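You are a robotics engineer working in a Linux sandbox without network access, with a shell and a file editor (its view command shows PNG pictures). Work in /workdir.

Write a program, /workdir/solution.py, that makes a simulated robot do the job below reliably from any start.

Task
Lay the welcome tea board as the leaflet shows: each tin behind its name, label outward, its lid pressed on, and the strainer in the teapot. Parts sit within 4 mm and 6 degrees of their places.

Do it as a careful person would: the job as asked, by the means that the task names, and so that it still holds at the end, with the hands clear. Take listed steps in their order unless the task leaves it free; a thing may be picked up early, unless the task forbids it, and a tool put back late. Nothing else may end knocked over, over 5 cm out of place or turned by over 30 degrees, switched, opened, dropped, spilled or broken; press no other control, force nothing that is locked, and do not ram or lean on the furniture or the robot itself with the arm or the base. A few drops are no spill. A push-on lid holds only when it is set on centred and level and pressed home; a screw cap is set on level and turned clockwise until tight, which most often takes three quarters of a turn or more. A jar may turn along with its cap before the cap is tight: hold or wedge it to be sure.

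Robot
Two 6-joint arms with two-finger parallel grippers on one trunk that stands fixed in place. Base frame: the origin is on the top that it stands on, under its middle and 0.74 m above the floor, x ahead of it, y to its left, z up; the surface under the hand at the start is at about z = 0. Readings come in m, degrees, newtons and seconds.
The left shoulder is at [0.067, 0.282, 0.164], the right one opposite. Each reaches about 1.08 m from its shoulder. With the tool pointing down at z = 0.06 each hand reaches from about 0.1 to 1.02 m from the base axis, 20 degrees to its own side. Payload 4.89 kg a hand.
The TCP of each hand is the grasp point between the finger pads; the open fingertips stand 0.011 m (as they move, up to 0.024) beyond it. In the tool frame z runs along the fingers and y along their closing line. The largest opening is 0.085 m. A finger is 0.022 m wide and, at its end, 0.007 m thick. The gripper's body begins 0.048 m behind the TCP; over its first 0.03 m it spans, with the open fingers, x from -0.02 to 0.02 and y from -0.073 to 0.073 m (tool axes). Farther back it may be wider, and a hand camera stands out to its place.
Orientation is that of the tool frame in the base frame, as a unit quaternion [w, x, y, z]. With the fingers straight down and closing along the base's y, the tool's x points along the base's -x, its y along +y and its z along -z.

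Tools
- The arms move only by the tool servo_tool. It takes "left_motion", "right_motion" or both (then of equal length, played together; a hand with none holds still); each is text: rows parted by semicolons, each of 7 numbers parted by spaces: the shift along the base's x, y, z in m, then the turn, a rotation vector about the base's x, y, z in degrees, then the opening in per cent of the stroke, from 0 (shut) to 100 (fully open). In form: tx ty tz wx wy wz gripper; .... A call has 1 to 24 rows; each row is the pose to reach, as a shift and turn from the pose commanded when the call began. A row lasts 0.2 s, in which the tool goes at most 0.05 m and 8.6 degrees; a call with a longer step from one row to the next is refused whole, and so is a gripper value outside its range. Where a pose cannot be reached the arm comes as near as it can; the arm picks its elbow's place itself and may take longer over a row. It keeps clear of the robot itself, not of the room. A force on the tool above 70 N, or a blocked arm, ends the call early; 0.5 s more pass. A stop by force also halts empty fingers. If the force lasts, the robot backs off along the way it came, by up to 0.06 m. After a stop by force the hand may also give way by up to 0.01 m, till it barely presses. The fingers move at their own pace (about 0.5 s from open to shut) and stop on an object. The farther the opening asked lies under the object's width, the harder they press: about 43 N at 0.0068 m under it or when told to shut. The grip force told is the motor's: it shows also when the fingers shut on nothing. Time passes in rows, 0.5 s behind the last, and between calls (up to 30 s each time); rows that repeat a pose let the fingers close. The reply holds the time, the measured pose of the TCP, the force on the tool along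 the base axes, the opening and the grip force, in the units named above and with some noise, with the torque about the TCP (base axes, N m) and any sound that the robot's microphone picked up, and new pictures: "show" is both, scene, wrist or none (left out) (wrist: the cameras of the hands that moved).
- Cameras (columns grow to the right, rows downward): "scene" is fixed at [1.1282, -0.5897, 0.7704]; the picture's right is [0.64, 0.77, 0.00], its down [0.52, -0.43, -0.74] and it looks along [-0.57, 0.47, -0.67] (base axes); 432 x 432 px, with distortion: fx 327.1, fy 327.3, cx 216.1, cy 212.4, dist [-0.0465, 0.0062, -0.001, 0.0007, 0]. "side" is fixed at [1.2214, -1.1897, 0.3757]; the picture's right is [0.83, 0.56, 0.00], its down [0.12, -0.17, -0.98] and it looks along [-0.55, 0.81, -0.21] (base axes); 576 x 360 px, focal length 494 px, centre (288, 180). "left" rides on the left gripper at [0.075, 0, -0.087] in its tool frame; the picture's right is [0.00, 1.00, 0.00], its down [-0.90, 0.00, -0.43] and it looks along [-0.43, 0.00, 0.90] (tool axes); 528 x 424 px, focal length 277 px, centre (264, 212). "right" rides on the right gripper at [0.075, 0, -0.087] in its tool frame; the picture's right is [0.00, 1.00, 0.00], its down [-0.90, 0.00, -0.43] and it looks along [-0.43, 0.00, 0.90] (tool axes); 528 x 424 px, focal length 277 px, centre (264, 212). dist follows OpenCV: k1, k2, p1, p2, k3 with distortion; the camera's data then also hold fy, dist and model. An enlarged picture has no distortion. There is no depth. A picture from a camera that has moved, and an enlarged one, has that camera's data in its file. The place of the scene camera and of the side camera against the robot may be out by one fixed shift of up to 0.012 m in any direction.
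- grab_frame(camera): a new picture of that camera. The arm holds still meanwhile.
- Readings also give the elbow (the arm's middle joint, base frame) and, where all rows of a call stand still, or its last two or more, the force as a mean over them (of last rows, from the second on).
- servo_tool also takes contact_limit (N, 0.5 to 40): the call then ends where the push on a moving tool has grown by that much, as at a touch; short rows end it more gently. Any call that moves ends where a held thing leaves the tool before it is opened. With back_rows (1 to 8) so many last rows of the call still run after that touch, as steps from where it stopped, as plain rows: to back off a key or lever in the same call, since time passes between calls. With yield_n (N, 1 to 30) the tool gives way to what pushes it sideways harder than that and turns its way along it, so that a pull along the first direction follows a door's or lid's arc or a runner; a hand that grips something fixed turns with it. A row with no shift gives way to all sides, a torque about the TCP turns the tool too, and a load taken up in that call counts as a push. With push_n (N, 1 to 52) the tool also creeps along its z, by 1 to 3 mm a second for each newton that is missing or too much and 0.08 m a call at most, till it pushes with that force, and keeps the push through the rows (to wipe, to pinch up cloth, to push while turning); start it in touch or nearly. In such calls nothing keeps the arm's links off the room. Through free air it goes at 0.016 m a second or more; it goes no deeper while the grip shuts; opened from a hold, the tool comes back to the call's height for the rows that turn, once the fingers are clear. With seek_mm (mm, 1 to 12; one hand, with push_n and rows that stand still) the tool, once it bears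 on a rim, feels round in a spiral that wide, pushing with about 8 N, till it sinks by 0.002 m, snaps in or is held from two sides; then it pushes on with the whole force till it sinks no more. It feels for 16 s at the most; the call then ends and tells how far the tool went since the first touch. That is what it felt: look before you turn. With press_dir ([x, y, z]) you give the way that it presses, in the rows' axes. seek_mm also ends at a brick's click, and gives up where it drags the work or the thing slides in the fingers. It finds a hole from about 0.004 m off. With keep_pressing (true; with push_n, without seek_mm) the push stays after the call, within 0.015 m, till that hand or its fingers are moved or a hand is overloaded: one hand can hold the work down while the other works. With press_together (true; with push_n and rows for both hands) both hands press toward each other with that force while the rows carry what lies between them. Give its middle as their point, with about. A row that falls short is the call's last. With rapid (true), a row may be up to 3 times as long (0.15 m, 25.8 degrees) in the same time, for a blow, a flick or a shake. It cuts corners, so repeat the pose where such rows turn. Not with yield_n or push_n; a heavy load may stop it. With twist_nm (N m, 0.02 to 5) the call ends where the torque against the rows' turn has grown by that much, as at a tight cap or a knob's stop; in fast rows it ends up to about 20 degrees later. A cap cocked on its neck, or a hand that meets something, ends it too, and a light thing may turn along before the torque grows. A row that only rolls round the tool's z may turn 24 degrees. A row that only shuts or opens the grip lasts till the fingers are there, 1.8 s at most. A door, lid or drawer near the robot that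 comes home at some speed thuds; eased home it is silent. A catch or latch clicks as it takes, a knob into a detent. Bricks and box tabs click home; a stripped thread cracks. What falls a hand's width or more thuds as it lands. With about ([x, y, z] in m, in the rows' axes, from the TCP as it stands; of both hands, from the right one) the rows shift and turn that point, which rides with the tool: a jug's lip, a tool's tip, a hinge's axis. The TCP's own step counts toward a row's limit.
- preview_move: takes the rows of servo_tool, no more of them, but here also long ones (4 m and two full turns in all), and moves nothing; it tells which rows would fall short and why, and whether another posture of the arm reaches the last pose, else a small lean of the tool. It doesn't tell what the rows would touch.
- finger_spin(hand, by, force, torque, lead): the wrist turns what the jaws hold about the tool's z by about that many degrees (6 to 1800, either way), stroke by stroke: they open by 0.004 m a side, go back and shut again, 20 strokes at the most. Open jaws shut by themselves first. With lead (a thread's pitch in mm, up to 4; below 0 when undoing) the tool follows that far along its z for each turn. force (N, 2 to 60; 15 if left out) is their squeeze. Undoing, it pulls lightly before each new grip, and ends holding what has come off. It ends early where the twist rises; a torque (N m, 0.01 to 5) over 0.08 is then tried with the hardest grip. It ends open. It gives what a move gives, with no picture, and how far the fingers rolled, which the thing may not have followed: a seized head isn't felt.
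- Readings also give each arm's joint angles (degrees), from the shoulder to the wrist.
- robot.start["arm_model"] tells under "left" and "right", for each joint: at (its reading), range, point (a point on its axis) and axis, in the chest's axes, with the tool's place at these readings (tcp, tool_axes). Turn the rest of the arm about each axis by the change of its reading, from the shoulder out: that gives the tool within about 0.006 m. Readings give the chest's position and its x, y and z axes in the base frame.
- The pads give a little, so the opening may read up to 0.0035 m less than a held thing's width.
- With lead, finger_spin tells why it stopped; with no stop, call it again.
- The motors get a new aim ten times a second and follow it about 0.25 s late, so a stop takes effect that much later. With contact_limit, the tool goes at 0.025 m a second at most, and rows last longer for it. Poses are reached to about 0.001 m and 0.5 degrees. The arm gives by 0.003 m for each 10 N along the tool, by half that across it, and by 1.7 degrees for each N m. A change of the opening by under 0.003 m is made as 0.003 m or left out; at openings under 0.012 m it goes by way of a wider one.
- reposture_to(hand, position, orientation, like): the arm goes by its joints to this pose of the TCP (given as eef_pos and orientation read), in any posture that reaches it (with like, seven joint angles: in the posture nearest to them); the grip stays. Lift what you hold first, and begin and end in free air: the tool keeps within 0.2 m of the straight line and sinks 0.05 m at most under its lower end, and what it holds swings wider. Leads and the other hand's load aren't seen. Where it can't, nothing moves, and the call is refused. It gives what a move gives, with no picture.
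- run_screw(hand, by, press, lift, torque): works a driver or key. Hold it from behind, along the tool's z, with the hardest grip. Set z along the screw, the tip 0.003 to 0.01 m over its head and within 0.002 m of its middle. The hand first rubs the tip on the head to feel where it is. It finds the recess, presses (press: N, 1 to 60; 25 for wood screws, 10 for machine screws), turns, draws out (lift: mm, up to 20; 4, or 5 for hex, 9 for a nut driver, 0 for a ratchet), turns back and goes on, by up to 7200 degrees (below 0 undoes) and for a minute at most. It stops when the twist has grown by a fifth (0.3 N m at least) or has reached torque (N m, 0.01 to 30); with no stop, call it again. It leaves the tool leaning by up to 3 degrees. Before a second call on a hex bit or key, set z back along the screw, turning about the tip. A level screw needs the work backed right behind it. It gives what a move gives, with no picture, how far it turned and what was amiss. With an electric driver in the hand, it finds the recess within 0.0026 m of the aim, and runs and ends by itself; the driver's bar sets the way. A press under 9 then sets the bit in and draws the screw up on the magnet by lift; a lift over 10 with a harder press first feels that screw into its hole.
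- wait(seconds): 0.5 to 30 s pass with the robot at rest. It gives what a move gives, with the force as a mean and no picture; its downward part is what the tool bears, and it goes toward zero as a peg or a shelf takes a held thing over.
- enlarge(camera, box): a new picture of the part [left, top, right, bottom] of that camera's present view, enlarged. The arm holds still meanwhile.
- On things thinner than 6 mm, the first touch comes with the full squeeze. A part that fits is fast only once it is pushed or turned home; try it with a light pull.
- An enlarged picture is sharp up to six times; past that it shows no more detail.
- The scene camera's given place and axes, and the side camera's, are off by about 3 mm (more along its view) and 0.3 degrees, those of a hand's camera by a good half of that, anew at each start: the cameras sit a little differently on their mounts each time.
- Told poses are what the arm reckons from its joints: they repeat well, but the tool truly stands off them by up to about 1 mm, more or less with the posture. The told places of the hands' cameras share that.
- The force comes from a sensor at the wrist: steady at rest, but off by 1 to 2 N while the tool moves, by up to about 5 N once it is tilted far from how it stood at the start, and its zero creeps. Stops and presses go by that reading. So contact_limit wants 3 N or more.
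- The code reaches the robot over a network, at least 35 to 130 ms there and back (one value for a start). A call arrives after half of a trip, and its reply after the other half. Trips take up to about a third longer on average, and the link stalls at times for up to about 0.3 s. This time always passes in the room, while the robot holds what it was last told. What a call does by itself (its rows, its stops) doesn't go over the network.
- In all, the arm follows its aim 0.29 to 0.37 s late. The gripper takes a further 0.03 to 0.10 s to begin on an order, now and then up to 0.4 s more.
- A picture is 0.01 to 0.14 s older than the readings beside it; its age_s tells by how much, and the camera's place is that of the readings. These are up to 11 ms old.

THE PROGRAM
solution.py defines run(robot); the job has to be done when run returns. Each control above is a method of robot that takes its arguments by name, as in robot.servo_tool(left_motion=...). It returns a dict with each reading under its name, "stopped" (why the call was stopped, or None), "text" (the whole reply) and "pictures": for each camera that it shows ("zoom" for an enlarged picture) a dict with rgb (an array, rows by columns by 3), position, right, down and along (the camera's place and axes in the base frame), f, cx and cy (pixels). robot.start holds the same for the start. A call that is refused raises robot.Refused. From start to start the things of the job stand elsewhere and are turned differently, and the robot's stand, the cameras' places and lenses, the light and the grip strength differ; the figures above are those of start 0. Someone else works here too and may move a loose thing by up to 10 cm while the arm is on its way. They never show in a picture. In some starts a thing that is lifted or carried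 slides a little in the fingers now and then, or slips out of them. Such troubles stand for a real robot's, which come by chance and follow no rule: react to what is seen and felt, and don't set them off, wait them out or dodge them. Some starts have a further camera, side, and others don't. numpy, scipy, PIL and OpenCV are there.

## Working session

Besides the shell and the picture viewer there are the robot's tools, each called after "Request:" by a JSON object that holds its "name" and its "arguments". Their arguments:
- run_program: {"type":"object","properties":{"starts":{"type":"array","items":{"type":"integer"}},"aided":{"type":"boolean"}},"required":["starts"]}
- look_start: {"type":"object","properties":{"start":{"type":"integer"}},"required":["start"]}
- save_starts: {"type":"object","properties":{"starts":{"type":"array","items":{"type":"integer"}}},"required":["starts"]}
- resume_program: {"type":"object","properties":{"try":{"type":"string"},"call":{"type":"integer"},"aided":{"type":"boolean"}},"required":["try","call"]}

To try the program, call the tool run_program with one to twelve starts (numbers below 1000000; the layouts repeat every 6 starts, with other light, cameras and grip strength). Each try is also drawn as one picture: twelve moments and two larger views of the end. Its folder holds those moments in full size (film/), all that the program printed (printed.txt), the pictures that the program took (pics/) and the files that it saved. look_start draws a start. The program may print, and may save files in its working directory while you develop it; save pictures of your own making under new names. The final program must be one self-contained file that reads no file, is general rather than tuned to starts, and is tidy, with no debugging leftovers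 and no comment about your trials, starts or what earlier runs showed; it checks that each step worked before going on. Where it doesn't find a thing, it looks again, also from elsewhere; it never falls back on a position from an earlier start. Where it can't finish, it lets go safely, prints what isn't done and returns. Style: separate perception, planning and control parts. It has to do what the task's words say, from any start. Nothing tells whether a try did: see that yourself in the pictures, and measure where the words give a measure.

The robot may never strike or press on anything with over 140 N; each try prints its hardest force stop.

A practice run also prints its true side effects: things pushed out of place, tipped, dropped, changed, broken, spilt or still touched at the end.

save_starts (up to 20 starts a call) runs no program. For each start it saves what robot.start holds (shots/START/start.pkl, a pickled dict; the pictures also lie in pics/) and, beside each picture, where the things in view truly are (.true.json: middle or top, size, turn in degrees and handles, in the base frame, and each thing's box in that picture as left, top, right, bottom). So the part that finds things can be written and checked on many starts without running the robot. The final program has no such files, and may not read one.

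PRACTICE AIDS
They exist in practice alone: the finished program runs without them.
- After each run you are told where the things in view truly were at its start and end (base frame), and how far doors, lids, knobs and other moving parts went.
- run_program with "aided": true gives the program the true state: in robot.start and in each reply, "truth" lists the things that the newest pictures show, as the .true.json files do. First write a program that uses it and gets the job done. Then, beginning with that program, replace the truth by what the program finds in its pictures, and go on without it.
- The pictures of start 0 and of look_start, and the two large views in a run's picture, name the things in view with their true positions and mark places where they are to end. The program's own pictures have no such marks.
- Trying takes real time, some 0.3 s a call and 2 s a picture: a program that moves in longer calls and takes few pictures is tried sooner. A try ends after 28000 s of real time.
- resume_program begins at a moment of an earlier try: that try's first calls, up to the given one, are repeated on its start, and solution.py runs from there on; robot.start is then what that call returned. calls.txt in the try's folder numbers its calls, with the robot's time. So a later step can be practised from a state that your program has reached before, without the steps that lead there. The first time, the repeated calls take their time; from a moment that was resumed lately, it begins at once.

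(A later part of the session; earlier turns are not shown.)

```bash
cd /workdir/my; cat src/d_planning.py
```

```text
# ======================================================================================
# Planning: poses and paths that keep the hand and the arm's links clear
# ======================================================================================

class Trouble(Exception):
    """A step did not work."""


def arm_spheres(side, tool):
    """Spheres (x, y, z, radius) along the arm's links with the elbow up; None beyond its reach."""
    mirror = np.array([1.0, -SIDES[side], 1.0])
    along, camera_side = tool.R[:, 2] * mirror, tool.R[:, 0] * mirror
    base, wrist = np.array([60.0, -420.0, 164.0]), tool.p * mirror - 242 * along
    dx, dy, _ = wrist - base
    if math.hypot(dx, dy) < 180:
        return None
    swing = math.atan2(dy, dx) - math.asin(134 / math.hypot(dx, dy))
    ahead, inward, up = turn(z=math.degrees(swing)).T
    knuckle = wrist - 100 * unit(np.cross(along, inward))
    out, rise = (knuckle - base) @ ahead, (knuckle - base) @ up
    span = math.hypot(out, rise)
    wrist_at_limit = abs(along @ inward) > 0.85 or camera_side @ unit(wrist - knuckle) > 0.97
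    if wrist_at_limit or not 170 < span < 800:
        return None
    lean = math.atan2(out, rise) - math.acos((425 ** 2 + span ** 2 - 392 ** 2) / (850 * span))
    elbow = base + 425 * (ahead * math.sin(lean) + up * math.cos(lean))
    links = [(base + 38 * inward, base + 158 * inward, 60),
             (base + 138 * inward, elbow + 138 * inward, 52),
             (elbow + 27 * inward, elbow + 147 * inward, 55),
             (elbow + 7 * inward, knuckle - 127 * inward, 40),
             (knuckle - 147 * inward, knuckle, 40), (knuckle, wrist, 42),
             (wrist, wrist + 100 * along, 42)]
    spheres = []
    for a, b, radius in links:
        centres = np.linspace(a, b, math.ceil(math.dist(a, b) / 25) + 1) * mirror
        spheres.append(np.c_[centres, np.full(len(centres), radius)])
    return np.vstack(spheres)


def arm_room(side, tool, blocks):
    spheres = arm_spheres(side, tool)
    if spheres is None:
        return -100.0
    return float((distance_to(blocks, spheres[:, :3]) - spheres[:, 3]).min())


BODY_POINTS = np.vstack([block.skin(22) for block in HAND_BODY])


@functools.lru_cache(maxsize=None)
def hand_points(gap):
    return np.vstack([block.skin(10) for block in finger_blocks(gap)] + [BODY_POINTS])


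def hand_room(tool, points, blocks, above=-np.inf):
    """The room around points of the hand; those under a height count as if they were at it."""
    near = [block for block in blocks if block.distance(tool.p) < 220]
    return float(min(distance_to(near, np.maximum(tool(points), (-np.inf, -np.inf, above))).min(),
                     100))


def shortfall(room, wanted):
    """A cost that grows as the room falls below what is wanted, and steeply on contact."""
    return 20 * max(0.0, 1 - room / wanted) ** 2 + 20 * max(0.0, 1 - room)


def lean_of(tool):
    """The angle between the fingers and straight down."""
    return 180 - tool.tilt


def looks_down(tool):
    """Whether the hand's camera sees what is under the fingers."""
    return lean_of(tool) < 30


def change_of_lean(a, b):
    return turn_vector(turn(z=-b.yaw) @ b.R @ a.R.T @ turn(z=a.yaw))


def between(a, b, share):
    """A pose on the way from a to b. The wrist cannot spin freely, so yaw never wraps."""
    lean = turn(*(share * change_of_lean(a, b))) @ turn(z=-a.yaw) @ a.R
    return Pose(a.p + share * (b.p - a.p), turn(z=a.yaw + share * (b.yaw - a.yaw)) @ lean)


def poses_along(waypoints, step, angle):
    """Poses from the first waypoint (left out) to the last, at most a step and an angle apart."""
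    poses = []
    for a, b in zip(waypoints, waypoints[1:]):
        rotation = math.hypot(b.yaw - a.yaw, *change_of_lean(a, b))
        count = math.ceil(max(math.dist(a.p, b.p) / step, rotation / angle, 0.01))
        poses += [between(a, b, (i + 1) / count) for i in range(count)]
    return poses


def passing_height(start, end, points, blocks, margin):
    """The lowest height of the TCP at which the hand and its load pass over everything."""
    path = [start] + poses_along([start, end], 25, 12)
    swept = np.vstack([pose.at_height(0)(points) for pose in path])
    height = TRAY_RIM + margin - swept[:, 2].min()
    for block in blocks:
        if block.pose.tilt < 1:
            flat = np.c_[swept[:, :2], np.full(len(swept), block.pose.p[2])]
            over = block.distance(flat) < 12
            if over.any():
                top = block.pose.p[2] + block.half[2]
                height = max(height, top + margin - swept[over, 2].min())
    leaning = [block for block in blocks if block.pose.tilt >= 1]
    while distance_to(leaning, swept + (0, 0, height)).min() < 6 and height < 400:
        height += 15
    return height


def sides_for(point, goal_y=0.0):
    """The arms, with the handier one for a point first."""
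    return sorted(SIDES, key=lambda side: -SIDES[side] * (point[1] + goal_y / 2 + 60))


def take_nearest(part, parts):
    """Of the like parts that still wait, let this step take the one nearest to its place."""
    waiting = [other for other in parts
               if other.name == part.name and other.seat and not other.in_place]
    nearest = min(waiting, key=lambda other: math.dist(other.pose.p, part.goal.p), default=part)
    (part.seat, part.carrier), (nearest.seat, nearest.carrier) = (
        (nearest.seat, nearest.carrier), (part.seat, part.carrier))


def grasp_pose(grip, yaw, pitch):
    """The tool's pose, in a part's frame, with the pads centred on the part's axis."""
    tips = grip.tips + 7 * abs(math.sin(math.radians(pitch)))
    contact = min(grip.shape.height - tips, 30) / 2
    behind_tips = min(contact / (math.cos(math.radians(pitch)) + 1e-6), max(contact, 11))
    R = attitude(yaw, pitch)
    return Pose((0, 0, tips + contact) - R[:, 2] * (fingertip(grip.width) - behind_tips), R)


@functools.lru_cache(maxsize=None)
def grasps(grip):
    """The grasps of a grip in which only the pads touch the part."""
    points = hand_points(grip.width)
    palm = points[points[:, 2] < fingertip(grip.width) - 50]
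    poses = [grasp_pose(grip, yaw, pitch) for pitch in range(-90, 91, 6) for yaw in grip.yaws]
    return [pose for pose in poses if distance_to(grip.shape.bulk, pose(palm)).min() > 0]


@dataclass
class Transfer:
    """How one arm moves a part from origin to a seat on a carrier; hold is its pose in the hand."""
    side: str
    part: Part
    grip: Grip
    origin: Pose
    hold: Pose
    seat: Pose
    carrier: Thing = None

    @property
    def target(self):
        return self.carrier.pose @ self.seat if self.carrier else self.seat

    def tool_for(self, pose):
        return pose @ self.hold.inverse()

    def tool_over(self, pose):
        """Like tool_for, but raised until the open fingers are clear of the part."""
        tool = self.tool_for(pose)
        top = pose(self.part.shape.skin)[:, 2].max()
        return tool.raised(top + 25 - tool(hand_points(self.grip.opening))[:, 2].min())


class TransferPlanner:
    """Chooses how one arm takes a part and sets it down, by the room and the lean of the hand."""
    STEEPEST_TAKE, STEEPEST_IN_SIGHT, WORST_COST = 67, 25, 120

    def __init__(self, scene, part, side, grip):
        self.scene, self.part, self.side, self.grip = scene, part, side, grip
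        self.blocks = scene.blocks(part) + WALLS
        self.points = hand_points(self.grip.opening)
        self.floor = scene.level(part.middle)
        self.costs = {}

    def to_its_place(self):
        """None if the part cannot go straight there. A spoon stands nowhere else."""
        part = self.part
        if part.shape is not SPOON and (part.fallen or not part.facing_known):
            return None
        steepest = 90 if part.shape is SPOON and part.fallen else self.STEEPEST_IN_SIGHT
        return self._best([part.place.spun(spin) for spin in part.spins], part.support, steepest)

    def to_a_free_spot(self, shunned=()):
        if self.part.shape is SPOON:
            return None
        return self._best([spot.spun(spin) for spot in self._free_spots(6, shunned)
                           for spin in range(0, 360, 30)], None, 91)

    def _free_spots(self, count, shunned):
        """Some level places, roomy and near to the part but well away from the shunned blocks."""
        radius = np.hypot(*self.part.shape.skin[:, :2].T).max()
        spots = np.array([self.scene.ground((x, y))
                          for x in range(350, 676, 25) for y in range(-560, 461, 20)])
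        spots = spots[(distance_to(self.blocks, spots + (0, 0, 4)) > radius + 8)
                      & (distance_to(shunned, spots) > radius + 90)]
        merit = (np.minimum(distance_to(self.blocks, spots + (0, 0, 70)), 110)
                 - np.linalg.norm(spots - self.part.middle, axis=1) / 5)
        chosen = []
        for spot in spots[np.argsort(-merit)]:
            if len(chosen) < count and all(math.dist(spot, other.p) > 60 for other in chosen):
                chosen.append(Pose(spot))
        return chosen

    def _best(self, seats, carrier, steepest):
        best, least = None, self.WORST_COST
        for take in self._takes():
            if self._lean_cost(take) >= least or self._cost(take, self.floor) >= least:
                continue
            for seat in seats:
                transfer = Transfer(self.side, self.part, self.grip, self.part.pose,
                                    take.inverse() @ self.part.pose, seat, carrier)
                give = transfer.tool_for(transfer.target)
                total = self._cost(take, self.floor) + abs(take.yaw - give.yaw) / 150
                if lean_of(give) > steepest or total + self._lean_cost(give) >= least:
                    continue
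                total += self._cost(give, TABLE_TOP)
                if total < least:
                    total += self._way_cost(take, give)
                if total < least:
                    best, least = transfer, total
        return best

    def _takes(self):
        """The tool's poses on the part, the steepest first; the fingertips stay on its floor."""
        takes = [self.part.pose @ grasp for grasp in grasps(self.grip)]
        tips = square_around(np.zeros(3), 11, self.grip.opening / 2, [fingertip(self.grip.opening)])
        return sorted((take.raised(max(0, self.floor - 2.5 - take(tips)[:, 2].min()))
                       for take in takes
                       if lean_of(take) < self.STEEPEST_TAKE and abs(take.R[2, 1]) < 0.45),
                      key=self._lean_cost)

    @staticmethod
    def _lean_cost(tool):
        camera_below = tool.R[2, 0] < -0.01
        return (0.2 * lean_of(tool) + (lean_of(tool) / 45) ** 4 + 0.05 * camera_below
                + 40 * tool.R[2, 1] ** 2 + (tool.yaw / 110) ** 4 + 500 * (abs(tool.yaw) > 172))

    def _cost(self, tool, floor):
        key = tuple(np.round(np.r_[tool.p, 100 * tool.R.ravel()]))
        if key not in self.costs:
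            room = hand_room(tool, self.points, self.blocks, floor + 8)
            self.costs[key] = (self._lean_cost(tool) + shortfall(room, 2 * self.grip.slack)
                               + shortfall(hand_room(tool, BODY_POINTS, [TABLE]) - TRAY_FLOOR, 15)
                               + 3 * shortfall(self._links_room(tool), 25))
        return self.costs[key]

    def _links_room(self, tool):
        return arm_room(self.side, tool, self.scene.fixed() + [TABLE])

    def _way_cost(self, take, give):
        """The cost of the tightest place on the way from a level hand to take, give and back."""
        take, give = (tool.at_height(max(tool.p[2] + 50, 190)) for tool in (take, give))
        level = Pose((480, SIDES[self.side] * 150, 250), attitude(0))
        way = poses_along([level, take, give, level], 60, 15)
        return shortfall(min(min(self._links_room(tool), hand_room(tool, BODY_POINTS, WALLS))
                             for tool in way), 15)


def squared(pose, yaw):
    """A round thing's pose spun to a yaw or, if it leans, so that its y is level."""
    x, y, _ = pose.R[:, 2]
    azimuth = math.degrees(math.atan2(y, x)) if pose.tilt > 1 else yaw
    return Pose(pose.p, turn(z=azimuth) @ turn(y=pose.tilt * (pose.tilt > 1)))


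def first_transfer(scene, part, *plans):
    """The transfer by the first of some plans that works with any arm and grip, or None."""
    if not part.shape.period:
        part.seen_at(squared(part.pose, part.goal.yaw))
    planners = [TransferPlanner(scene, part, side, grip)
                for side in sides_for(part.middle, part.goal.p[1]) for grip in part.grips]
    return next(filter(None, (plan(planner) for plan in plans for planner in planners)), None)


def plan_transfer(scene, part):
    """Move a part to its place; failing that, stand it or a close neighbour somewhere roomier."""
    def gap_to(other):
        return distance_to(other.blocks(), part.pose(part.shape.skin)).min()

    transfer = first_transfer(scene, part, TransferPlanner.to_its_place,
                              TransferPlanner.to_a_free_spot)
    loose = [other for other in scene.parts if other is not part and other.carrier is None]
    for other in sorted(loose, key=gap_to):
        if transfer is None and gap_to(other) < 45:
            transfer = first_transfer(scene, other,
                                      lambda planner: planner.to_a_free_spot(part.blocks()))
    if transfer is None:
        raise Trouble(f'there is no room to move the {part.name}')
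    return transfer


def viewing_pose(side, eye, target, yaw, fixed):
    """The tool's pose that shows target above the fingers, from eye or as near to it as fits."""
    def from_place(place):
        ahead = turn(z=yaw)[:, 0] @ (place - target)
        R = attitude(yaw, 9 + math.degrees(math.atan2(ahead, place[2] - target[2])))
        return Pose(place - R @ CAMERA_IN_TOOL.p, R)

    def room(pose):
        return min(arm_room(side, pose, fixed), hand_room(pose, hand_points(FULL_GAP), fixed))

    roomy = np.array([420, SIDES[side] * 200, eye[2]])
    shares = np.linspace(0, 1, 11)
    poses = [from_place(eye + share * (roomy - eye)) for share in shares]
    return poses[np.argmin([shortfall(room(pose), 30) for pose in poses] + 12 * shares)]


def resting_pose(side, fixed):
    """A pose high on the arm's own side, as far out as its links have room."""
    poses = [Pose((x, SIDES[side] * y, 330), attitude(0))
             for x in (450, 500, 550) for y in range(160, 341, 30)]
    return min(poses,
               key=lambda pose: shortfall(arm_room(side, pose, fixed), 40) - abs(pose.p[1]) / 60)


def plan_leaflet_push(side, start, leaflet, distance, blocks):
    """Waypoints for shut fingers to push the leaflet by its edge on this side toward the other."""
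    outward = SIDES[side] * leaflet.R[:, 1]
    edge = (leaflet @ CARD)((0, SIDES[side] * CARD_HALF_WIDTH, 0.47 * CARD_HEIGHT))
    points = hand_points(0.0)
    behind_tips = points[points[:, 2] < -15]

    def room(pose, shift):
        around = blocks + LEAFLET.blocks_at(leaflet.shifted(-shift * outward))
        return min(arm_room(side, pose, around), hand_room(pose, behind_tips, around))

    def plan(lean, inward, yaw):
        R = leaflet.R @ turn(x=SIDES[side] * inward) @ turn(y=lean) @ attitude(yaw)
        thickness = 14 if yaw == 0 else 11
        touching = Pose(edge - R[:, 2] * (fingertip(0) - 16) + thickness * outward, R)
        beside, pushed = touching.shifted(18 * outward), touching.shifted(-distance * outward)
        free = pushed.shifted(15 * outward)
        way_in = [start, beside.shifted(-110 * R[:, 2]), beside]
        way_out = [free, free.shifted(-110 * R[:, 2])]
        rooms = [room(pose, 0) for pose in poses_along(way_in, 60, 20)]
        rooms += [room(between(touching, pushed, share), share * distance) for share in (0, 0.5, 1)]
        rooms += [room(pose, distance) for pose in way_out]
        return min(*rooms, 15) - 0.1 * inward - 0.01 * abs(yaw), way_in[1:], pushed, way_out

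    merit, *path = max((plan(*choice) for choice in itertools.product(
        (25, 35, 45, 55), (0, 10, 20, 30), (-90, 0, 90))), key=lambda result: result[0])
    if merit < -5:
        raise Trouble('there is no room to push the leaflet')
    return path
```

```bash
cd /workdir/my; cat src/e_control.py; cat dbg.py; cat fault.py; cat log.sh ev.sh
```

```text
# ======================================================================================
# Control: the arms' moves, grips and cameras
# ======================================================================================

class Slipped(Trouble):
    """A part has left the fingers."""

    def __init__(self, part):
        super().__init__(f'the {part.name} slipped out of the fingers')
        self.part = part


class Link:
    """The robot and its latest readings, shared by both arms."""

    def __init__(self, robot):
        self.robot, self.readings, self.sounds = robot, dict(robot.start), []

    def call(self, control, **arguments):
        try:
            reply = getattr(self.robot, control)(**arguments)
        except self.robot.Refused as refusal:
            raise Trouble(f'{control} was refused: {refusal}') from refusal
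        self.readings.update(reply)
        self.sounds.append(str(reply.get('heard', '')))
        return reply

    def heard(self, sound):
        """Whether the microphone has picked up a sound since this was last asked."""
        sounds, self.sounds = self.sounds, []
        return any(sound in text for text in sounds)


class Arm:
    """Moves in straight lines, feels for contact and takes pictures.

    The fingers keep to opening unless they grip. load is the transfer of the part in them.
    """
    ROWS_PER_CALL = 20

    def __init__(self, link, side):
        self.link, self.side = link, side
        self.opening, self.gripping, self.load = FULL_GAP, False, None
        self.mount = Pose()

    def _reading(self, name):
        return np.array(self.link.readings[f'{self.side}_{name}'], float)

    @property
    def pose(self):
        rotation = Rotation.from_quat(np.roll(self._reading('orientation'), -1))
        return Pose(self._reading('eef_pos') * 1000, rotation.as_matrix())

    @property
    def gap(self):
        return float(self._reading('finger_gap')) * 1000

    def outline(self):
        """Points on the hand and on what it holds, in the tool frame."""
        if self.load is None:
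            return hand_points(round(self.opening))
        return np.vstack([hand_points(round(self.gap)), self.load.hold(self.load.part.shape.skin)])

    def _play(self, poses, **options):
        """Run through the poses, one row each; gives why the robot stopped early, if it did."""
        stroke = 0 if self.gripping else 100 * self.opening / FULL_GAP
        for first in range(0, len(poses), self.ROWS_PER_CALL):
            start = self.pose
            rows = [(*(pose.p - start.p) / 1000, *turn_vector(pose.R @ start.R.T), stroke)
                    for pose in poses[first:first + self.ROWS_PER_CALL]]
            text = '; '.join(' '.join(f'{value:.5f}' for value in row) for row in rows)
            reply = self.link.call('servo_tool', **{f'{self.side}_motion': text}, **options)
            if self.load:
                self._follow_load()
            if reply['stopped']:
                return reply['stopped']
        return None

    def _follow_load(self):
        part = self.load.part
        part.put(self.pose @ self.load.hold)
        if self.gap < self.load.grip.width / 2:
            self.load = None
            raise Slipped(part)

    def move(self, *waypoints):
        """Go through free air, pausing at each waypoint so that no corner is cut."""
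        poses, target = [], waypoints[-1]
        for a, b in zip((self.pose,) + waypoints, waypoints):
            if max(a.offset_to(b)) > 0.3 or b is target:
                poses += poses_along([a, b], 30, 7) + [b]
        stopped = self._play(poses)
        if not stopped and self.pose.offset_to(target)[0] > 4:
            stopped = self._play(poses_along([self.pose, target], 30, 7) + [target])
        distance, angle = self.pose.offset_to(target)
        if stopped or distance > 15 or angle > 5:
            raise Trouble(f'the {self.side} arm did not arrive: {stopped or "no way there"}')

    def settle(self, pose):
        """Take out what is left of the error to a pose."""
        for _ in range(2):
            distance, angle = self.pose.offset_to(pose)
            if distance > 0.5 or angle > 0.4:
                self.move(pose)

    def feel(self, target, limit, gentle=0.0):
        """Go to target, the last gentle mm slowly; True if something pushed back on the way."""
        start = self.pose
        distance = start.offset_to(target)[0]
        slow_from = between(start, target, max(0.0, 1 - gentle / (distance + 1e-9)))
        poses = poses_along([start, slow_from], 40, 4) if distance > gentle else []
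        poses += poses_along([slow_from, target], max(1.6, gentle / 14), 4) if gentle else []
        return bool(self._play(poses + [target], contact_limit=limit))

    def press(self, force):
        """Push along the fingers for a moment, and come back."""
        start = self.pose
        self._play([start] * 8, push_n=force)
        self.move(start.raised(12))

    def grip(self):
        self.gripping = True
        self._play([self.pose] * 3)

    def let_go(self):
        self.gripping, self.load = False, None
        self._play([self.pose] * 3)

    def look(self, points=None):
        """A view from the hand's camera, enlarged to just hold the points if some are given."""
        frame = None if points is None else self._frame_around(points)
        if frame:
            picture = self.link.call('enlarge', camera=self.side, box=frame)['pictures']['zoom']
        else:
            picture = self.link.call('grab_frame', camera=self.side)['pictures'][self.side]
        return View(picture, self.pose, self.gap, self.mount)

    def _frame_around(self, points):
        """The part of the picture that holds the points; None if that is nearly all of it."""
        q = (self.pose @ CAMERA_IN_TOOL).local(points)
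        pixels = CAMERA_SIZE / 2 + CAMERA_FOCAL * q[:, :2] / np.maximum(q[:, 2:], 20)
        low, high = (np.clip(corner, 0, CAMERA_SIZE) for corner in (pixels.min(0), pixels.max(0)))
        share = max(*(high - low) / CAMERA_SIZE, 0.25)
        if share > 0.94:
            return None
        half = share * CAMERA_SIZE / 2
        middle = np.clip((low + high) / 2, half, CAMERA_SIZE - half)
        return [int(round(value)) for value in (*(middle - half), *(middle + half))]


class Mover:
    """Takes the arms about the scene, one at a time and over the things on the table."""
    CLEAR_HEIGHT = 190

    def __init__(self, robot, scene):
        self.link, self.scene = Link(robot), scene
        self.arms = {side: Arm(self.link, side) for side in SIDES}
        self.active = None

    def use(self, side, more=()):
        """The arm on one side, with the other one out of its way and clear of some more blocks."""
        if self.active is not self.arms[side] or more:
            self.park(next(arm for arm in self.arms.values() if arm.side != side), more)
        self.active = self.arms[side]
        return self.active

    def park(self, arm, more=()):
        self.travel(arm, resting_pose(arm.side, self.scene.fixed() + list(more)))

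    def travel(self, arm, target):
        """Go up, across and down, feeling the way down among the things."""
        start = arm.pose
        if arm.load:
            blocks, margin = self.scene.blocks(arm.load.part), max(22, arm.load.grip.overlap)
        else:
            blocks, margin = self.scene.blocks(), 18
        height = passing_height(start, target, arm.outline(), blocks, margin)
        if arm.load is None and math.dist(start.p[:2], target.p[:2]) > 20:
            height = max(height, self.CLEAR_HEIGHT)
        arm.move(*(pose.at_height(max(pose.p[2], height)) for pose in (start, target)))
        if target.p[2] < height and arm.feel(target, 6):
            raise Trouble(f'the {arm.side} hand met something on its way down')

    def look_at(self, arm, target, offset, yaw=0, points=None):
        self.travel(arm, viewing_pose(arm.side, target + offset, target, yaw, self.scene.fixed()))
        return arm.look(points)

# ---------------------------------------------------------------- development only
import pickle as _pk, time as _tm, traceback as _tb
_D={'calls':0,'views':[],'fits':[],'truth':[]};_log=open('dbg.txt','w')
def _say(*a): print(_D['calls'],*a,file=_log,flush=True)
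def _f(p): return f"({p.p[0]:.1f},{p.p[1]:.1f},{p.p[2]:.1f}|{p.yaw:.1f},t{p.tilt:.1f})"
def _pp(p): return None if p is None else (p.p,p.R)
def _name(sh):
    for k,v in list(globals().items())+[('TIN_'+k,v) for k,v in TINS.items()]:
        if v is sh and k.split('_')[0].isupper(): return k
_call=Link.call
def _c(self,control,**a):
    _D['calls']+=1
    try: r=_call(self,control,**a)
    except Exception as e: _say('REFUSED',e);raise
    if r.get('truth'): _D['truth'].append((_D['calls'],r['truth']))
    odd=[l for l in r.get('text','').split('\n') if any(w in l for w in('leant','sound','heard','click','thud','short','blocked'))]
    if odd or (r.get('stopped') and 'changed by as mu' not in r['stopped']): _say('  *',(r.get('stopped') or '')[:150],'|',' / '.join(odd)[:230])
    if control=='servo_tool' and len(a)>1:
        h='left' if 'left_motion' in a else 'right'
        _say('   feel',{k:v for k,v in a.items() if 'motion' not in k},'STOP' if r.get('stopped') else '','z %.1f'%(r[h+'_eef_pos'][2]*1e3),'F',np.round(r[h+'_ft_force'],1),'gap %.1f'%(r[h+'_finger_gap']*1e3))
    return r
Link.call=_c
_vi=View.__init__
def _v(self,picture,tool,gap,mount):
    _vi(self,picture,tool,gap,mount);self.id=_D['calls'];_D['views'].append(dict(id=self.id,tool=_pp(tool),gap=gap,mount=_pp(mount)))
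View.__init__=_v
_loc=Matcher.locate
def _l(self,guess,spans,frame=None):
    m=_loc(self,guess,spans,frame);n=_name(self.shape);fr=frame or Pose(guess(self.shape.middle))
    _D['fits'].append(dict(shape=n,call=_D['calls'],views=[v.id for v in self.views],guess=_pp(guess),spans=spans,frame=_pp(frame),blocks=[(_pp(b.pose),b.half,b.corner) for b in self.blocks],pose=_pp(m.pose),support=m.support,paint=m.paint))
    d=np.r_[fr.local(m.pose(guess.local(fr.p))),turn_vector(fr.R.T@m.pose.R@guess.R.T@fr.R)]
    if m.support>.4 or not _D.get('quiet'): _say('  fit',n,_f(m.pose),'d',' '.join(f'{x:.1f}' for x in d),f's{m.support:.2f} p{m.paint:.2f}')
    return m
Matcher.locate=_l
def _trace(cls,name):
    f=getattr(cls,name)
    def g(self,*a,**k):
        _say(name,*[x.name if isinstance(x,Thing) else x.side if isinstance(x,Arm) else x.part.name if isinstance(x,Transfer) else '' for x in a])
        return f(self,*a,**k)
    setattr(cls,name,g)
for _k,_ns in {Job:('slide_leaflet','advance','recover'),Handler:('pick_up','take_aim','put_down','inspect','press_home'),Lookout:('survey','search','examine','read_label','review','find_board'),Scene:('lose','tumbled')}.items():
    for _n in _ns: _trace(_k,_n)
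def _hush(name):
    f=getattr(Scene,name)
    def g(self,*a):
        _D['quiet']=1
        try: return f(self,*a)
        finally: _D['quiet']=0
    setattr(Scene,name,g)
for _n in ('standing','tumbled','find_fixture'): _hush(_n)
_pt=plan_transfer
def plan_transfer(scene,part):
    t0=_tm.process_time();t=_pt(scene,part);a,b=t.tool_for(t.origin),t.tool_for(t.target)
    _say(f'plan {part.name} {t.side} {"place" if t.carrier else "FREE"} {_f(t.origin)}>{_f(t.target)} yaw {a.yaw:.0f}>{b.yaw:.0f} lean {lean_of(a):.0f}>{lean_of(b):.0f} {_tm.process_time()-t0:.1f}s');return t
_rel=Handler.release
def _r(arm,pose,carrier=None):
    _say('release',arm.load.part.name,'short %.1f'%(arm.pose.p[2]-arm.load.tool_for(pose).p[2]));_rel(arm,pose,carrier)
Handler.release=staticmethod(_r)
_ti=Trouble.__init__
def _t(self,*a): _ti(self,*a);_say('RAISE',*a)
Trouble.__init__=_t
_run=run
def run(robot):
    t=_tm.process_time()
    try: _run(robot)
    except BaseException: _say(_tb.format_exc());raise
    finally: _say('END cpu %.0f'%(_tm.process_time()-t));_pk.dump(_D,open('dbg.pkl','wb'))

# ---------------------------------------------------------------- development only: drop parts on purpose
import zlib as _zl
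_F={'done':set()};_P,_TILT=0.3,(25,55)
_pu=Handler.pick_up
def _drop(self,arm,transfer):
    _pu(self,arm,transfer)
    if 'rng' not in _F: _F['rng']=np.random.default_rng(_zl.crc32(arm.link.robot.start['pictures']['scene']['rgb'].tobytes()))
    r=_F['rng'];part=transfer.part
    if part in _F['done']: return
    _F['done'].add(part)
    if r.random()>_P: return
    share,tilt=r.uniform(0,0.8),r.uniform(*_TILT)*r.choice([-1,1])
    t=between(arm.pose,transfer.tool_for(transfer.target),share)
    for sg in (1,-1,0):
        u=Pose(t.p,attitude(t.yaw,sg*tilt))
        u=u.at_height(passing_height(arm.pose,u,arm.outline(),self.scene.blocks(part),25))
        if arm_room(arm.side,u,self.scene.fixed())>15: break
    self.mover.travel(arm,u)
    _say('FAULT',part.name,_f(part.pose))
    arm.let_go();arm.link.call('wait',seconds=1.0)
    raise Slipped(part)
Handler.pick_up=_drop
#!/bin/bash
# summary of notable events
for d in "$@"; do for f in /workdir/runs/$d*/dbg.txt; do echo "== $(basename $(dirname $f)) snaps $(grep -c 'heard: snap' $f) aims $(grep -c take_aim $f)"; grep -E "RAISE|  \* |Error|END|search|examine|read_label|lose|FREE|FAULT|short (-[3-9]|[2-9]|[1-9][0-9])" $f | grep -v "heard: snap$" | cut -c1-170; done; done
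#!/bin/bash
# ev.sh RUN [from] [to]: story of faults; repeated lines are folded
f=$(ls -d /workdir/runs/$1*|tail -1)/dbg.txt
awk -v a=${2:-0} -v b=${3:-99999} '$1>=a && $1<=b' $f | grep -E "FAULT|RAISE|  \* |FREE|plan .*t[1-9][0-9]|plan .*lean [0-9]+>[3-9][0-9]|lose|Error|END" | grep -v "heard: snap$\|slipped" | awk '{k=$0; sub(/^[0-9]+ /,"",k); gsub(/[-0-9.]+/,"",k); if (n[k]++<2 || $2=="FAULT") print}' | cut -c1-150
```

```bash
cd /workdir/my; cat src/b_catalogue.py
```

```text
# ======================================================================================
# Catalogue: the robot's measures, the shapes of the things and the leaflet's steps
# ======================================================================================

SIDES = {'left': 1, 'right': -1}
FULL_GAP = 85.0
POINTING_DOWN = np.diag([-1.0, 1.0, -1.0])
CAMERA_IN_TOOL = Pose((75, 0, -87), turn(y=-25.55) @ turn(z=90))
CAMERA_FOCAL, CAMERA_SIZE = 277.1, np.array([528, 424])


def attitude(yaw, pitch=0.0):
    """Fingers down and closing level; pitch leans the hand away from its camera."""
    return turn(z=yaw) @ turn(y=pitch) @ POINTING_DOWN


def fingertip(gap):
    """How far the fingertips stand beyond the TCP; the fingers swing on 57 mm links."""
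    return 11 + 53 * (math.sqrt(1 - ((gap / 2 - 5.1) / 57) ** 2) - 0.755)


def finger_blocks(gap):
    """The pad, its backing and the two links of each finger, in the tool frame."""
    def link(start, end, half_width, half_thickness):
        dy, dz = np.subtract(end, start)
        middle = Pose((0, *np.add(start, end) / 2), turn(x=math.degrees(math.atan2(-dy, dz))))
        return Block(middle, np.array([half_width, half_thickness, math.hypot(dy, dz) / 2 + 4]))

    tip, inner = fingertip(gap), gap / 2
    blocks = []
    for s in (-1, 1):
        blocks += [box((-11, 11), (s * inner, s * (inner + 7)), (tip - 38, tip)),
                   box((-8, 8), (s * inner, s * (inner + 14)), (tip - 46, tip - 6)),
                   link((s * (inner + 12), tip - 46), (s * (46 + gap / 5), -62), 14, 10),
                   link((s * (inner + 8), tip - 44), (s * 13, -77), 20, 6)]
    return blocks


HAND_BODY = [box((-20, 20), (-73, 73), (-78, -48)), cylinder(44, -150, -78),
             box((40, 100), (-25, 25), (-120, -78))]


class Shape:
    """A rigid thing: a turned profile of (radius, height), straight edges, rounded rods.

    sharp lists the profile's corners that show as rings from any side. bulk is the room that
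    the thing takes up, and patch holds points at which its paint shows. The outline repeats
    after a turn by period; that is 0 for a round thing.
    """

    def __init__(self, bulk, profile=(), sharp=(), edges=(), rods=(), solid=(), patch=None,
                 paint=None, period=0):
        self.bulk, self.patch, self.paint, self.period = bulk, patch, paint, period
        self.profile, self.sharp = np.array(profile, float).reshape(-1, 2), sharp
        self.edges, self.rods, self.solid = joined(edges), rods, solid
        self.height = max(block.pose.p[2] + block.half[2] for block in bulk)
        self.middle = np.array([0, 0, self.height / 2])
        self.section = np.zeros((640, 240), np.uint8)
        if len(profile):
            closed = np.vstack([self.profile, (-1, profile[-1][1]), (-1, profile[0][1])])
            cv2.fillPoly(self.section, [np.round(closed * 4 + (0, 8)).astype(np.int32)], 1)
            self.section = cv2.erode(self.section, np.ones((3, 3)))

    def skin(self):
        return np.vstack([block.skin(10) for block in self.bulk])

    def blocks_at(self, pose):
        return [block.carried_by(pose) for block in self.bulk]

    def resting(self, R, spot):
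        """The pose in which the thing, turned by R, rests with its middle over a spot."""
        pose = Pose(spot - R @ self.middle, R)
        return pose.raised(spot[2] - pose(self.skin)[:, 2].min())

    def tumbles(self):
        """A grid of the orientations, other than upright, in which the thing may come to rest."""
        step = min(15, 800 / self.height)
        rolls = range(0, self.period, 30) if self.period and len(self.profile) else [0]
        for tilt in range(15, 181, 15):
            count = max(1, round(360 * math.sin(math.radians(tilt)) / step))
            for azimuth, roll in itertools.product(np.arange(count) * 360 / count, rolls):
                yield turn(z=azimuth) @ turn(y=tilt) @ turn(z=roll)

    def contains(self, points):
        rows = np.clip(points[..., 2] * 4 + 8.5, 0, 639).astype(int)
        columns = np.clip(np.hypot(points[..., 0], points[..., 1]) * 4 + 0.5, 0, 239).astype(int)
        return (self.section[rows, columns] > 0) | (distance_to(self.solid, points) < -0.2)

    def in_sight(self, points, eye):
        depths = np.r_[0.8, 1.5, 2.5, 4:20:2, 20:130:6]
        rays = points[:, None] + unit(eye - points)[:, None] * depths[:, None]
        return ~self.contains(rays).any(1)

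    def outline(self, eye):
        """The edge points that an eye sees, and their tangents, in the thing's own frame."""
        curves = [self.edges] + self._rings(eye) + self._flanks(eye)
        for a, b, radius in self.rods:
            points, tangents = line(a, b, math.ceil(math.dist(a, b) / 4))
            across = unit(np.cross(tangents, eye - points)) * radius
            for edge in (points + across, points - across):
                free = ~self.contains(edge - 3 * unit(eye - edge))
                curves.append((edge[free], tangents[free]))
        points, tangents = joined(curves)
        seen = self.in_sight(points, eye)
        return points[seen], tangents[seen]

    def _rings(self, eye):
        rings = []
        for i, (radius, z) in enumerate(self.profile):
            points, tangents = circle(radius, z, 16 + round(radius))
            if i in self.sharp:
                rings.append((points, tangents))
            elif 0 < i < len(self.profile) - 1:
                sight = eye - points
                outward = (sight[:, :2] * points[:, :2]).sum(1) / radius
                below, above = (dz * outward - dr * sight[:, 2]
                                for dr, dz in np.diff(self.profile[i - 1:i + 2], axis=0))
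                rings.append((points[below * above < 0], tangents[below * above < 0]))
        return rings

    def _flanks(self, eye):
        flanks = []
        for (r0, z0), (r1, z1) in zip(self.profile, self.profile[1:]):
            if z1 - z0 < 3:
                continue
            slope = (r1 - r0) / (z1 - z0)
            cos = (r0 + slope * (eye[2] - z0)) / (math.hypot(eye[0], eye[1]) + 1e-9)
            if abs(cos) >= 1:
                continue
            for s in (-1, 1):
                angle = math.atan2(eye[1], eye[0]) + s * math.acos(cos)
                x, y = math.cos(angle), math.sin(angle)
                flanks.append(line((r0 * x, r0 * y, z0), (r1 * x, r1 * y, z1),
                                   math.ceil((z1 - z0) / 4)))
        return flanks


def chain(points, radius):
    return [(a, b, radius) for a, b in zip(points, points[1:])]


def box_edges(half_x, half_y, bottom, top, spacing):
    uprights = [line((x, y, bottom), (x, y, top), math.ceil((top - bottom) / spacing))
                for x in (-half_x, half_x) for y in (-half_y, half_y)]
    return uprights + [rectangle(0, 0, z, half_x, half_y, spacing) for z in (bottom, top)]


def tin_shape(paint):
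    half, shoulder, rounding = 24.0, 60.0, 3.6
    core, low, high = half - rounding, rounding, shoulder - rounding
    flat = half - 0.4 * rounding
    corners = [(core, core), (core, -core), (-core, -core), (-core, core), (core, core)]
    rods = [((x, y, low), (x, y, high), rounding) for x, y in corners[:4]]
    for z in (low, high):
        rods += chain([(x, y, z) for x, y in corners], rounding)
    return Shape(
        bulk=[box((-half, half), (-half, half), (0, shoulder), rounding),
              cylinder(17, shoulder, 69)],
        profile=[(16.5, shoulder), (16.5, 67.5), (15, 69)], sharp=(1, 2), rods=rods,
        solid=[box((-half, half), (-half, half), (low, high), rounding),
               box((-flat, flat), (-flat, flat), (0.5, shoulder - 0.5), rounding)],
        patch=rectangle(0, 0, shoulder - 3, 20, 20, 8)[0], paint=paint, period=90)


def spoon_shape():
    ring, tangents = circle(1, 0, 24)
    upright = np.array([(0, 11.5, 0), (0, 0, 18), (0, 0, 0)])
    edges = [(ring @ upright + (0, 0, 94), unit(tangents @ upright))]
    edges += [line((x, y, 3), (x, y, 72), 16) for x in (-1.2, 1.2) for y in (-4.4, 4.4)]
    edges += [line((-1, y, 0), (1, y, 0), 8) for y in (-2.8, 2.8)]
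    return Shape(
        bulk=[box((-2, 2), (-5, 5), (0, 74)), box((-4, 4), (-12, 12), (74, 112))], edges=edges,
        solid=[box((-1.2, 1.2), (-4.4, 4.4), (3, 74)), box((-1.2, 1.2), (-2.8, 2.8), (0, 3))],
        period=180)


def knob_lid_shape(radius, plug, paint):
    return Shape(
        bulk=[cylinder(radius, 0, 10), cylinder(9, 10, 31)],
        profile=[(plug - 2, 0), (plug, 2), (plug, 7), (radius, 7), (radius, 9), (4.8, 13.3),
                 (4.8, 17.5), (8.8, 18.5), (8.8, 28.3), (6, 31)], sharp=(4, 8, 9),
        patch=circle(radius - 6, 10, 20)[0], paint=paint)


BOTTLE = Shape(
    bulk=[cylinder(25, 0, 105), cylinder(17, 105, 140)],
    profile=[(22, 0), (25, 3), (25.2, 29), (25.2, 33), (25.2, 66), (25.2, 70), (24.8, 88),
             (21, 100), (10, 120), (13.7, 122), (13.7, 139), (13.2, 140)], sharp=(2, 3, 4, 5, 11),
    patch=circle(8, 134, 12)[0], paint='blue')
TINS = {paint: tin_shape(paint) for paint in ('green', 'red', 'blue')}
TIN_LID = Shape(
    bulk=[cylinder(20, 0, 14)], profile=[(20, 0), (20, 12.4), (18.5, 14)], sharp=(0, 1, 2),
    patch=circle(11, 11, 16)[0], paint='gold')
TEAPOT = Shape(
    bulk=[cylinder(47, 0, 62), cylinder(39, 62, 70), cylinder(28, 70, 82),
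          box((-5, 5), (-81, -40), (24, 66)), box((-6, 6), (40, 77), (32, 75))],
    profile=[(32, 0), (33.7, 2), (33.7, 14), (43, 26), (47, 32.5), (46.5, 51), (42.5, 60.5),
             (27, 74.5), (27, 82), (23.7, 81.8), (23.7, 74), (42, 48), (30, 4)], sharp=(7, 8, 9),
    rods=chain([(0, -44, 58), (0, -65, 61), (0, -73, 57), (0, -76, 48), (0, -76, 38), (0, -72, 31),
                (0, -64, 29.5), (0, -46, 29.5)], 4.6)
    + chain([(0, 47, 39), (0, 63, 48), (0, 71.5, 72.5)], 5.4),
    patch=circle(36, 67, 24)[0], paint='teal', period=360)
STRAINER = Shape(
    bulk=[cylinder(23, 0, 41), cylinder(29, 41, 51)],
    profile=[(18.5, 0), (22.8, 4.5), (22.8, 41), (29, 41), (29, 51), (21, 51), (20, 50), (20, 4)],
    sharp=(3, 4, 5, 6), patch=circle(25, 48, 20)[0], paint='pale')
JAR = Shape(
    bulk=[cylinder(25, 0, 46)],
    profile=[(23.5, 0), (25, 1.5), (25, 46), (22, 45.6), (22, 4)], sharp=(2, 3),
    patch=circle(23.5, 42, 20)[0], paint='gold')
CUP = Shape(
    bulk=[cylinder(27.5, 0, 52)],
    profile=[(19.5, 0), (21, 1.5), (21, 12.5), (27.5, 25), (27.5, 51.7), (24.6, 51.7), (24.6, 26),
             (18, 14), (18, 4)], sharp=(4, 5), patch=circle(26, 48, 20)[0], paint='pale')
JAR_LID = knob_lid_shape(25, 21, 'gold')
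TEAPOT_LID = knob_lid_shape(28, 19, 'teal')
SPOON = spoon_shape()
SPOON_HOLDER = Shape(
    bulk=[box((-12, 12), (-50, 50), (0, 31.5))], solid=[box((-12, 12), (-50, 50), (0, 31.5))],
    edges=box_edges(12, 50, 0, 31.5, 5) + [rectangle(0, y, 31.5, 3.4, 6.7, 3) for y in (-32, 32)],
    patch=rectangle(0, 0, 31.5, 8, 20, 6)[0], paint='wood', period=180)
HOLDER_SLOTS = [Pose((0, y, 2)) for y in (-32, 32)]
TIN_LABEL = np.array([(24, y, z) for y in range(-16, 17, 4) for z in range(18, 43, 4)], float)

TABLE_TOP, TRAY_FLOOR, TRAY_RIM = 0.0, 6.0, 13.0
TRAY_AREA = box((-156, 156), (-116, 116), (-500, 500), 12)
TRAY = Shape(
    bulk=[box((s * 149, s * 156), (-116, 116), (0, TRAY_RIM)) for s in (-1, 1)]
    + [box((-156, 156), (s * 109, s * 116), (0, TRAY_RIM)) for s in (-1, 1)],
    edges=[rectangle(0, 0, 12, 156, 116, 8, 14)], period=180)

# The board's frame: x toward the guest, y along the board, the origin under its middle.
BOARD_TOP, RECESS_FLOOR, CHAMFER = 22.0, 10.0, 1.5
BOTTLE_PLACES = [(-80, -75), (-80, -155)]
TIN_PLACES = [(-80, 20), (-80, 90), (-80, 160)]
TEAPOT_PLACE, JAR_PLACE = (60, -110), (78, 160)
CUP_PLACES = [(78, 25), (78, 92)]
SPOON_PLACES = [(12, 125), (12, 55)]
NAME_PLATE_X, REST_TOP, SLOT_FLOOR = -42, 54.0, 24.0


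class BoardShape(Shape):
    """The board with its recesses, name plates and spoon rest."""

    def __init__(self):
        rounds = [(*place, 25.8) for place in BOTTLE_PLACES + [JAR_PLACE]]
        rounds += [(*place, 21.9) for place in CUP_PLACES] + [(*TEAPOT_PLACE, 34.6)]
        levels = [(BOARD_TOP, CHAMFER), (BOARD_TOP - CHAMFER, 0), (RECESS_FLOOR, 0)]
        edges = [rectangle(0, 0, BOARD_TOP, 125, 200, 10, 5)]
        self.hollows = []
        for z, wider in levels:
            edges += [circle(r + wider, z, 24, x, y) for x, y, r in rounds]
            edges += [rectangle(x, y, z, 24.7 + wider, 24.7 + wider, 9, 4) for x, y in TIN_PLACES]
        for x, y, r, corner in ([(x, y, r, r) for x, y, r in rounds]
                                + [(x, y, 24.7, 0) for x, y in TIN_PLACES]):
            self.hollows.append(box((x - r, x + r), (y - r, y + r), (0, 50), corner))
        edges += [rectangle(NAME_PLATE_X, y, BOARD_TOP + 0.2, 6.9, 25.9, 7, 1)
                  for _, y in TIN_PLACES]
        edges += [rectangle(12, 90, REST_TOP, 12, 50, 6, 1)]
        edges += [rectangle(x, y, REST_TOP, 3.6, 6.7, 4, 1) for x, y in SPOON_PLACES]
        rest = box((0, 24), (40, 140), (BOARD_TOP, REST_TOP))
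        super().__init__(bulk=[box((-125, 125), (-200, 200), (0, BOARD_TOP)), rest], edges=edges,
                         solid=[rest], patch=rectangle(0, 0, BOARD_TOP, 117, 192, 30)[0],
                         paint='wood', period=360)

    def contains(self, points):
        inside = super().contains(points)
        low = points[..., 2] < BOARD_TOP - 0.2
        flare = np.clip(points[low][:, 2] - BOARD_TOP + CHAMFER, 0, None)
        inside[low] = distance_to(self.hollows, points[low]) > flare + 0.1
        return inside


BOARD = BoardShape()

# The leaflet stands loose behind the board and leans on a prop; its origin is under its low edge.
CARD = Pose((0, 0, 2), turn(y=-30))
CARD_HALF_WIDTH, CARD_HEIGHT = 212.5, 302.0
CARD_CORNERS = CARD([(0, -CARD_HALF_WIDTH, 0), (0, CARD_HALF_WIDTH, 0),
                     (0, CARD_HALF_WIDTH, CARD_HEIGHT), (0, -CARD_HALF_WIDTH, CARD_HEIGHT)])
LEAFLET = Shape(
    bulk=[box((-3, 0), (-CARD_HALF_WIDTH, CARD_HALF_WIDTH), (0, CARD_HEIGHT)).carried_by(CARD),
          box((-2, 2), (-130, 130), (0, 227)).carried_by(Pose((-187, 0, 0), turn(y=15))),
          box((-188, 0), (-CARD_HALF_WIDTH, CARD_HALF_WIDTH), (0, 6))],
    edges=[line(CARD_CORNERS[i - 1], CARD_CORNERS[i], 30) for i in range(4)], period=360)

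# The furniture of the work place.
TABLE = box((-500, 715), (-1000, 538), (-100, TABLE_TOP))
SIDE_WALL = box((-500, 1500), (538, 900), (-100, 1500))
PILLAR = box((-500, 224), (-1000, -610), (-100, 1500))
RACKS = box((310, 600), (-1000, -660), (TABLE_TOP, 130))
WALLS = [SIDE_WALL, PILLAR]


@dataclass(frozen=True, eq=False)
class Grip:
    """A way to hold a shape.

    width is the gap of the pads on it, tips the fingertips' height above its base and slack the
    room on each side of the open fingers. yaws lists the hand's yaws against the shape. Pads on
    flat faces square the shape up.
    """
    shape: Shape
    width: float
    tips: float
    slack: float
    yaws: tuple = tuple(range(0, 360, 15))
    flat: bool = False

    @property
    def opening(self):
        return self.width + 2 * self.slack

    @property
    def overlap(self):
        """How far the shape may slide down before it leaves the fingers."""
        return self.shape.height - self.tips

    @property
    def loose_yaw(self):
        """Whether the shape's yaw in the fingers matters and has to be seen."""
        return self.shape.period > 0 and not self.flat


TIN_NAMES = {'green': 'sencha tin', 'red': 'breakfast tin', 'blue': 'jasmine tin'}
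GRIPS = {
    'bottle': Grip(BOTTLE, 27.4, 118, 10),
    **{TIN_NAMES[paint]: Grip(shape, 48, 30, 6, (0, 90, 180, 270), flat=True)
       for paint, shape in TINS.items()},
    'tin lid': Grip(TIN_LID, 40, 5, 4),
    'teapot': Grip(TEAPOT, 54, 74.5, 7, (90, 270)),
    'strainer': Grip(STRAINER, 58, 38, 7),
    'cup': Grip(CUP, 55, 35, 6),
    'sugar jar': Grip(JAR, 50, 26, 6),
    'jar lid': Grip(JAR_LID, 17.6, 15.5, 8),
    'teapot lid': Grip(TEAPOT_LID, 17.6, 15.5, 8),
    'spoon': Grip(SPOON, 4.5, 62, 9, (90, 270), flat=True)}
GRIPS_WHEN_FALLEN = {
    'bottle': [GRIPS['bottle'], Grip(BOTTLE, 50, 52, 7)],
    'spoon': [Grip(SPOON, 8.8, 42, 6, (0, 180), flat=True)]}


@dataclass(eq=False)
class Thing:
    """Something on the table. seat is its pose on the thing that carries it, None if unknown."""
    name: str
    shape: Shape
    seat: Pose = None
    carrier: 'Thing' = None
    last_seen: np.ndarray = None

    @property
    def pose(self):
        return self.carrier.pose @ self.seat if self.carrier else self.seat

    @property
    def middle(self):
        return self.pose(self.shape.middle)

    def seen_at(self, pose):
        self.seat = self.carrier.pose.inverse() @ pose if self.carrier else pose

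    def put(self, pose, carrier=None):
        self.carrier = carrier
        self.seen_at(pose)

    def blocks(self):
        return self.shape.blocks_at(self.pose) if self.seat else []

    def corners(self, margin):
        """Points that enclose the thing with a margin."""
        return np.vstack([Block(block.pose, block.half + margin).skin(1000)
                          for block in self.blocks()])


@dataclass(eq=False)
class Part(Thing):
    """A part to be laid at place on support. It sinks in by entry, and may have to snap on."""
    support: Thing = None
    place: Pose = None
    entry: float = 0.0
    snaps: bool = False
    snapped: bool = False
    label_seen: bool = False

    @property
    def goal(self):
        return self.support.pose @ self.place

    @property
    def fallen(self):
        return self.pose.tilt > 40

    @property
    def grips(self):
        usual = [GRIPS[self.name]]
        return GRIPS_WHEN_FALLEN.get(self.name, usual) if self.fallen else usual

    @property
    def facing_known(self):
        return self.label_seen or self.shape not in TINS.values()

    @property
    def spins(self):
        """The turns about its axis that leave the part as good in its place."""
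        return (0, 180) if self.shape is SPOON else (0,) if self.shape.period else range(0, 360, 15)

    @property
    def in_place(self):
        if not (self.seat and self.support.seat and self.facing_known):
            return False
        off = self.goal.inverse() @ self.pose
        yaw = min(abs(wrap(off.yaw - spin)) for spin in self.spins) if self.shape.period else 0
        return np.linalg.norm(off.p) < 4 and max(off.tilt, yaw) < 6

    @property
    def laid(self):
        return self.in_place and (self.snapped or not self.snaps)


def leaflet_steps(board, plate_paints):
    """The parts in the leaflet's order; plate_paints tells which name stands before each tin."""
    def part(name, support, place, entry, snaps=False):
        return Part(name, GRIPS[name].shape, support=support, place=Pose(place), entry=entry,
                    snaps=snaps)

    def in_recess(name, place):
        return part(name, board, (*place, RECESS_FLOOR), BOARD_TOP - RECESS_FLOOR)

    bottles = [in_recess('bottle', place) for place in BOTTLE_PLACES]
    tins = [in_recess(TIN_NAMES[paint], place) for paint, place in zip(plate_paints, TIN_PLACES)]
    tin_lids = [part('tin lid', tin, (0, 0, 60), 9, snaps=True) for tin in tins]
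    teapot = in_recess('teapot', TEAPOT_PLACE)
    strainer = part('strainer', teapot, (0, 0, 39.5), 42.5)
    jar = in_recess('sugar jar', JAR_PLACE)
    cups = [in_recess('cup', place) for place in CUP_PLACES]
    lids = [part('jar lid', jar, (0, 0, 39), 7), part('teapot lid', strainer, (0, 0, 44), 7)]
    spoons = [part('spoon', board, (*place, SLOT_FLOOR), REST_TOP - SLOT_FLOOR)
              for place in SPOON_PLACES]
    return bottles + tins + tin_lids + [teapot, strainer] + cups + [jar] + lids + spoons
```

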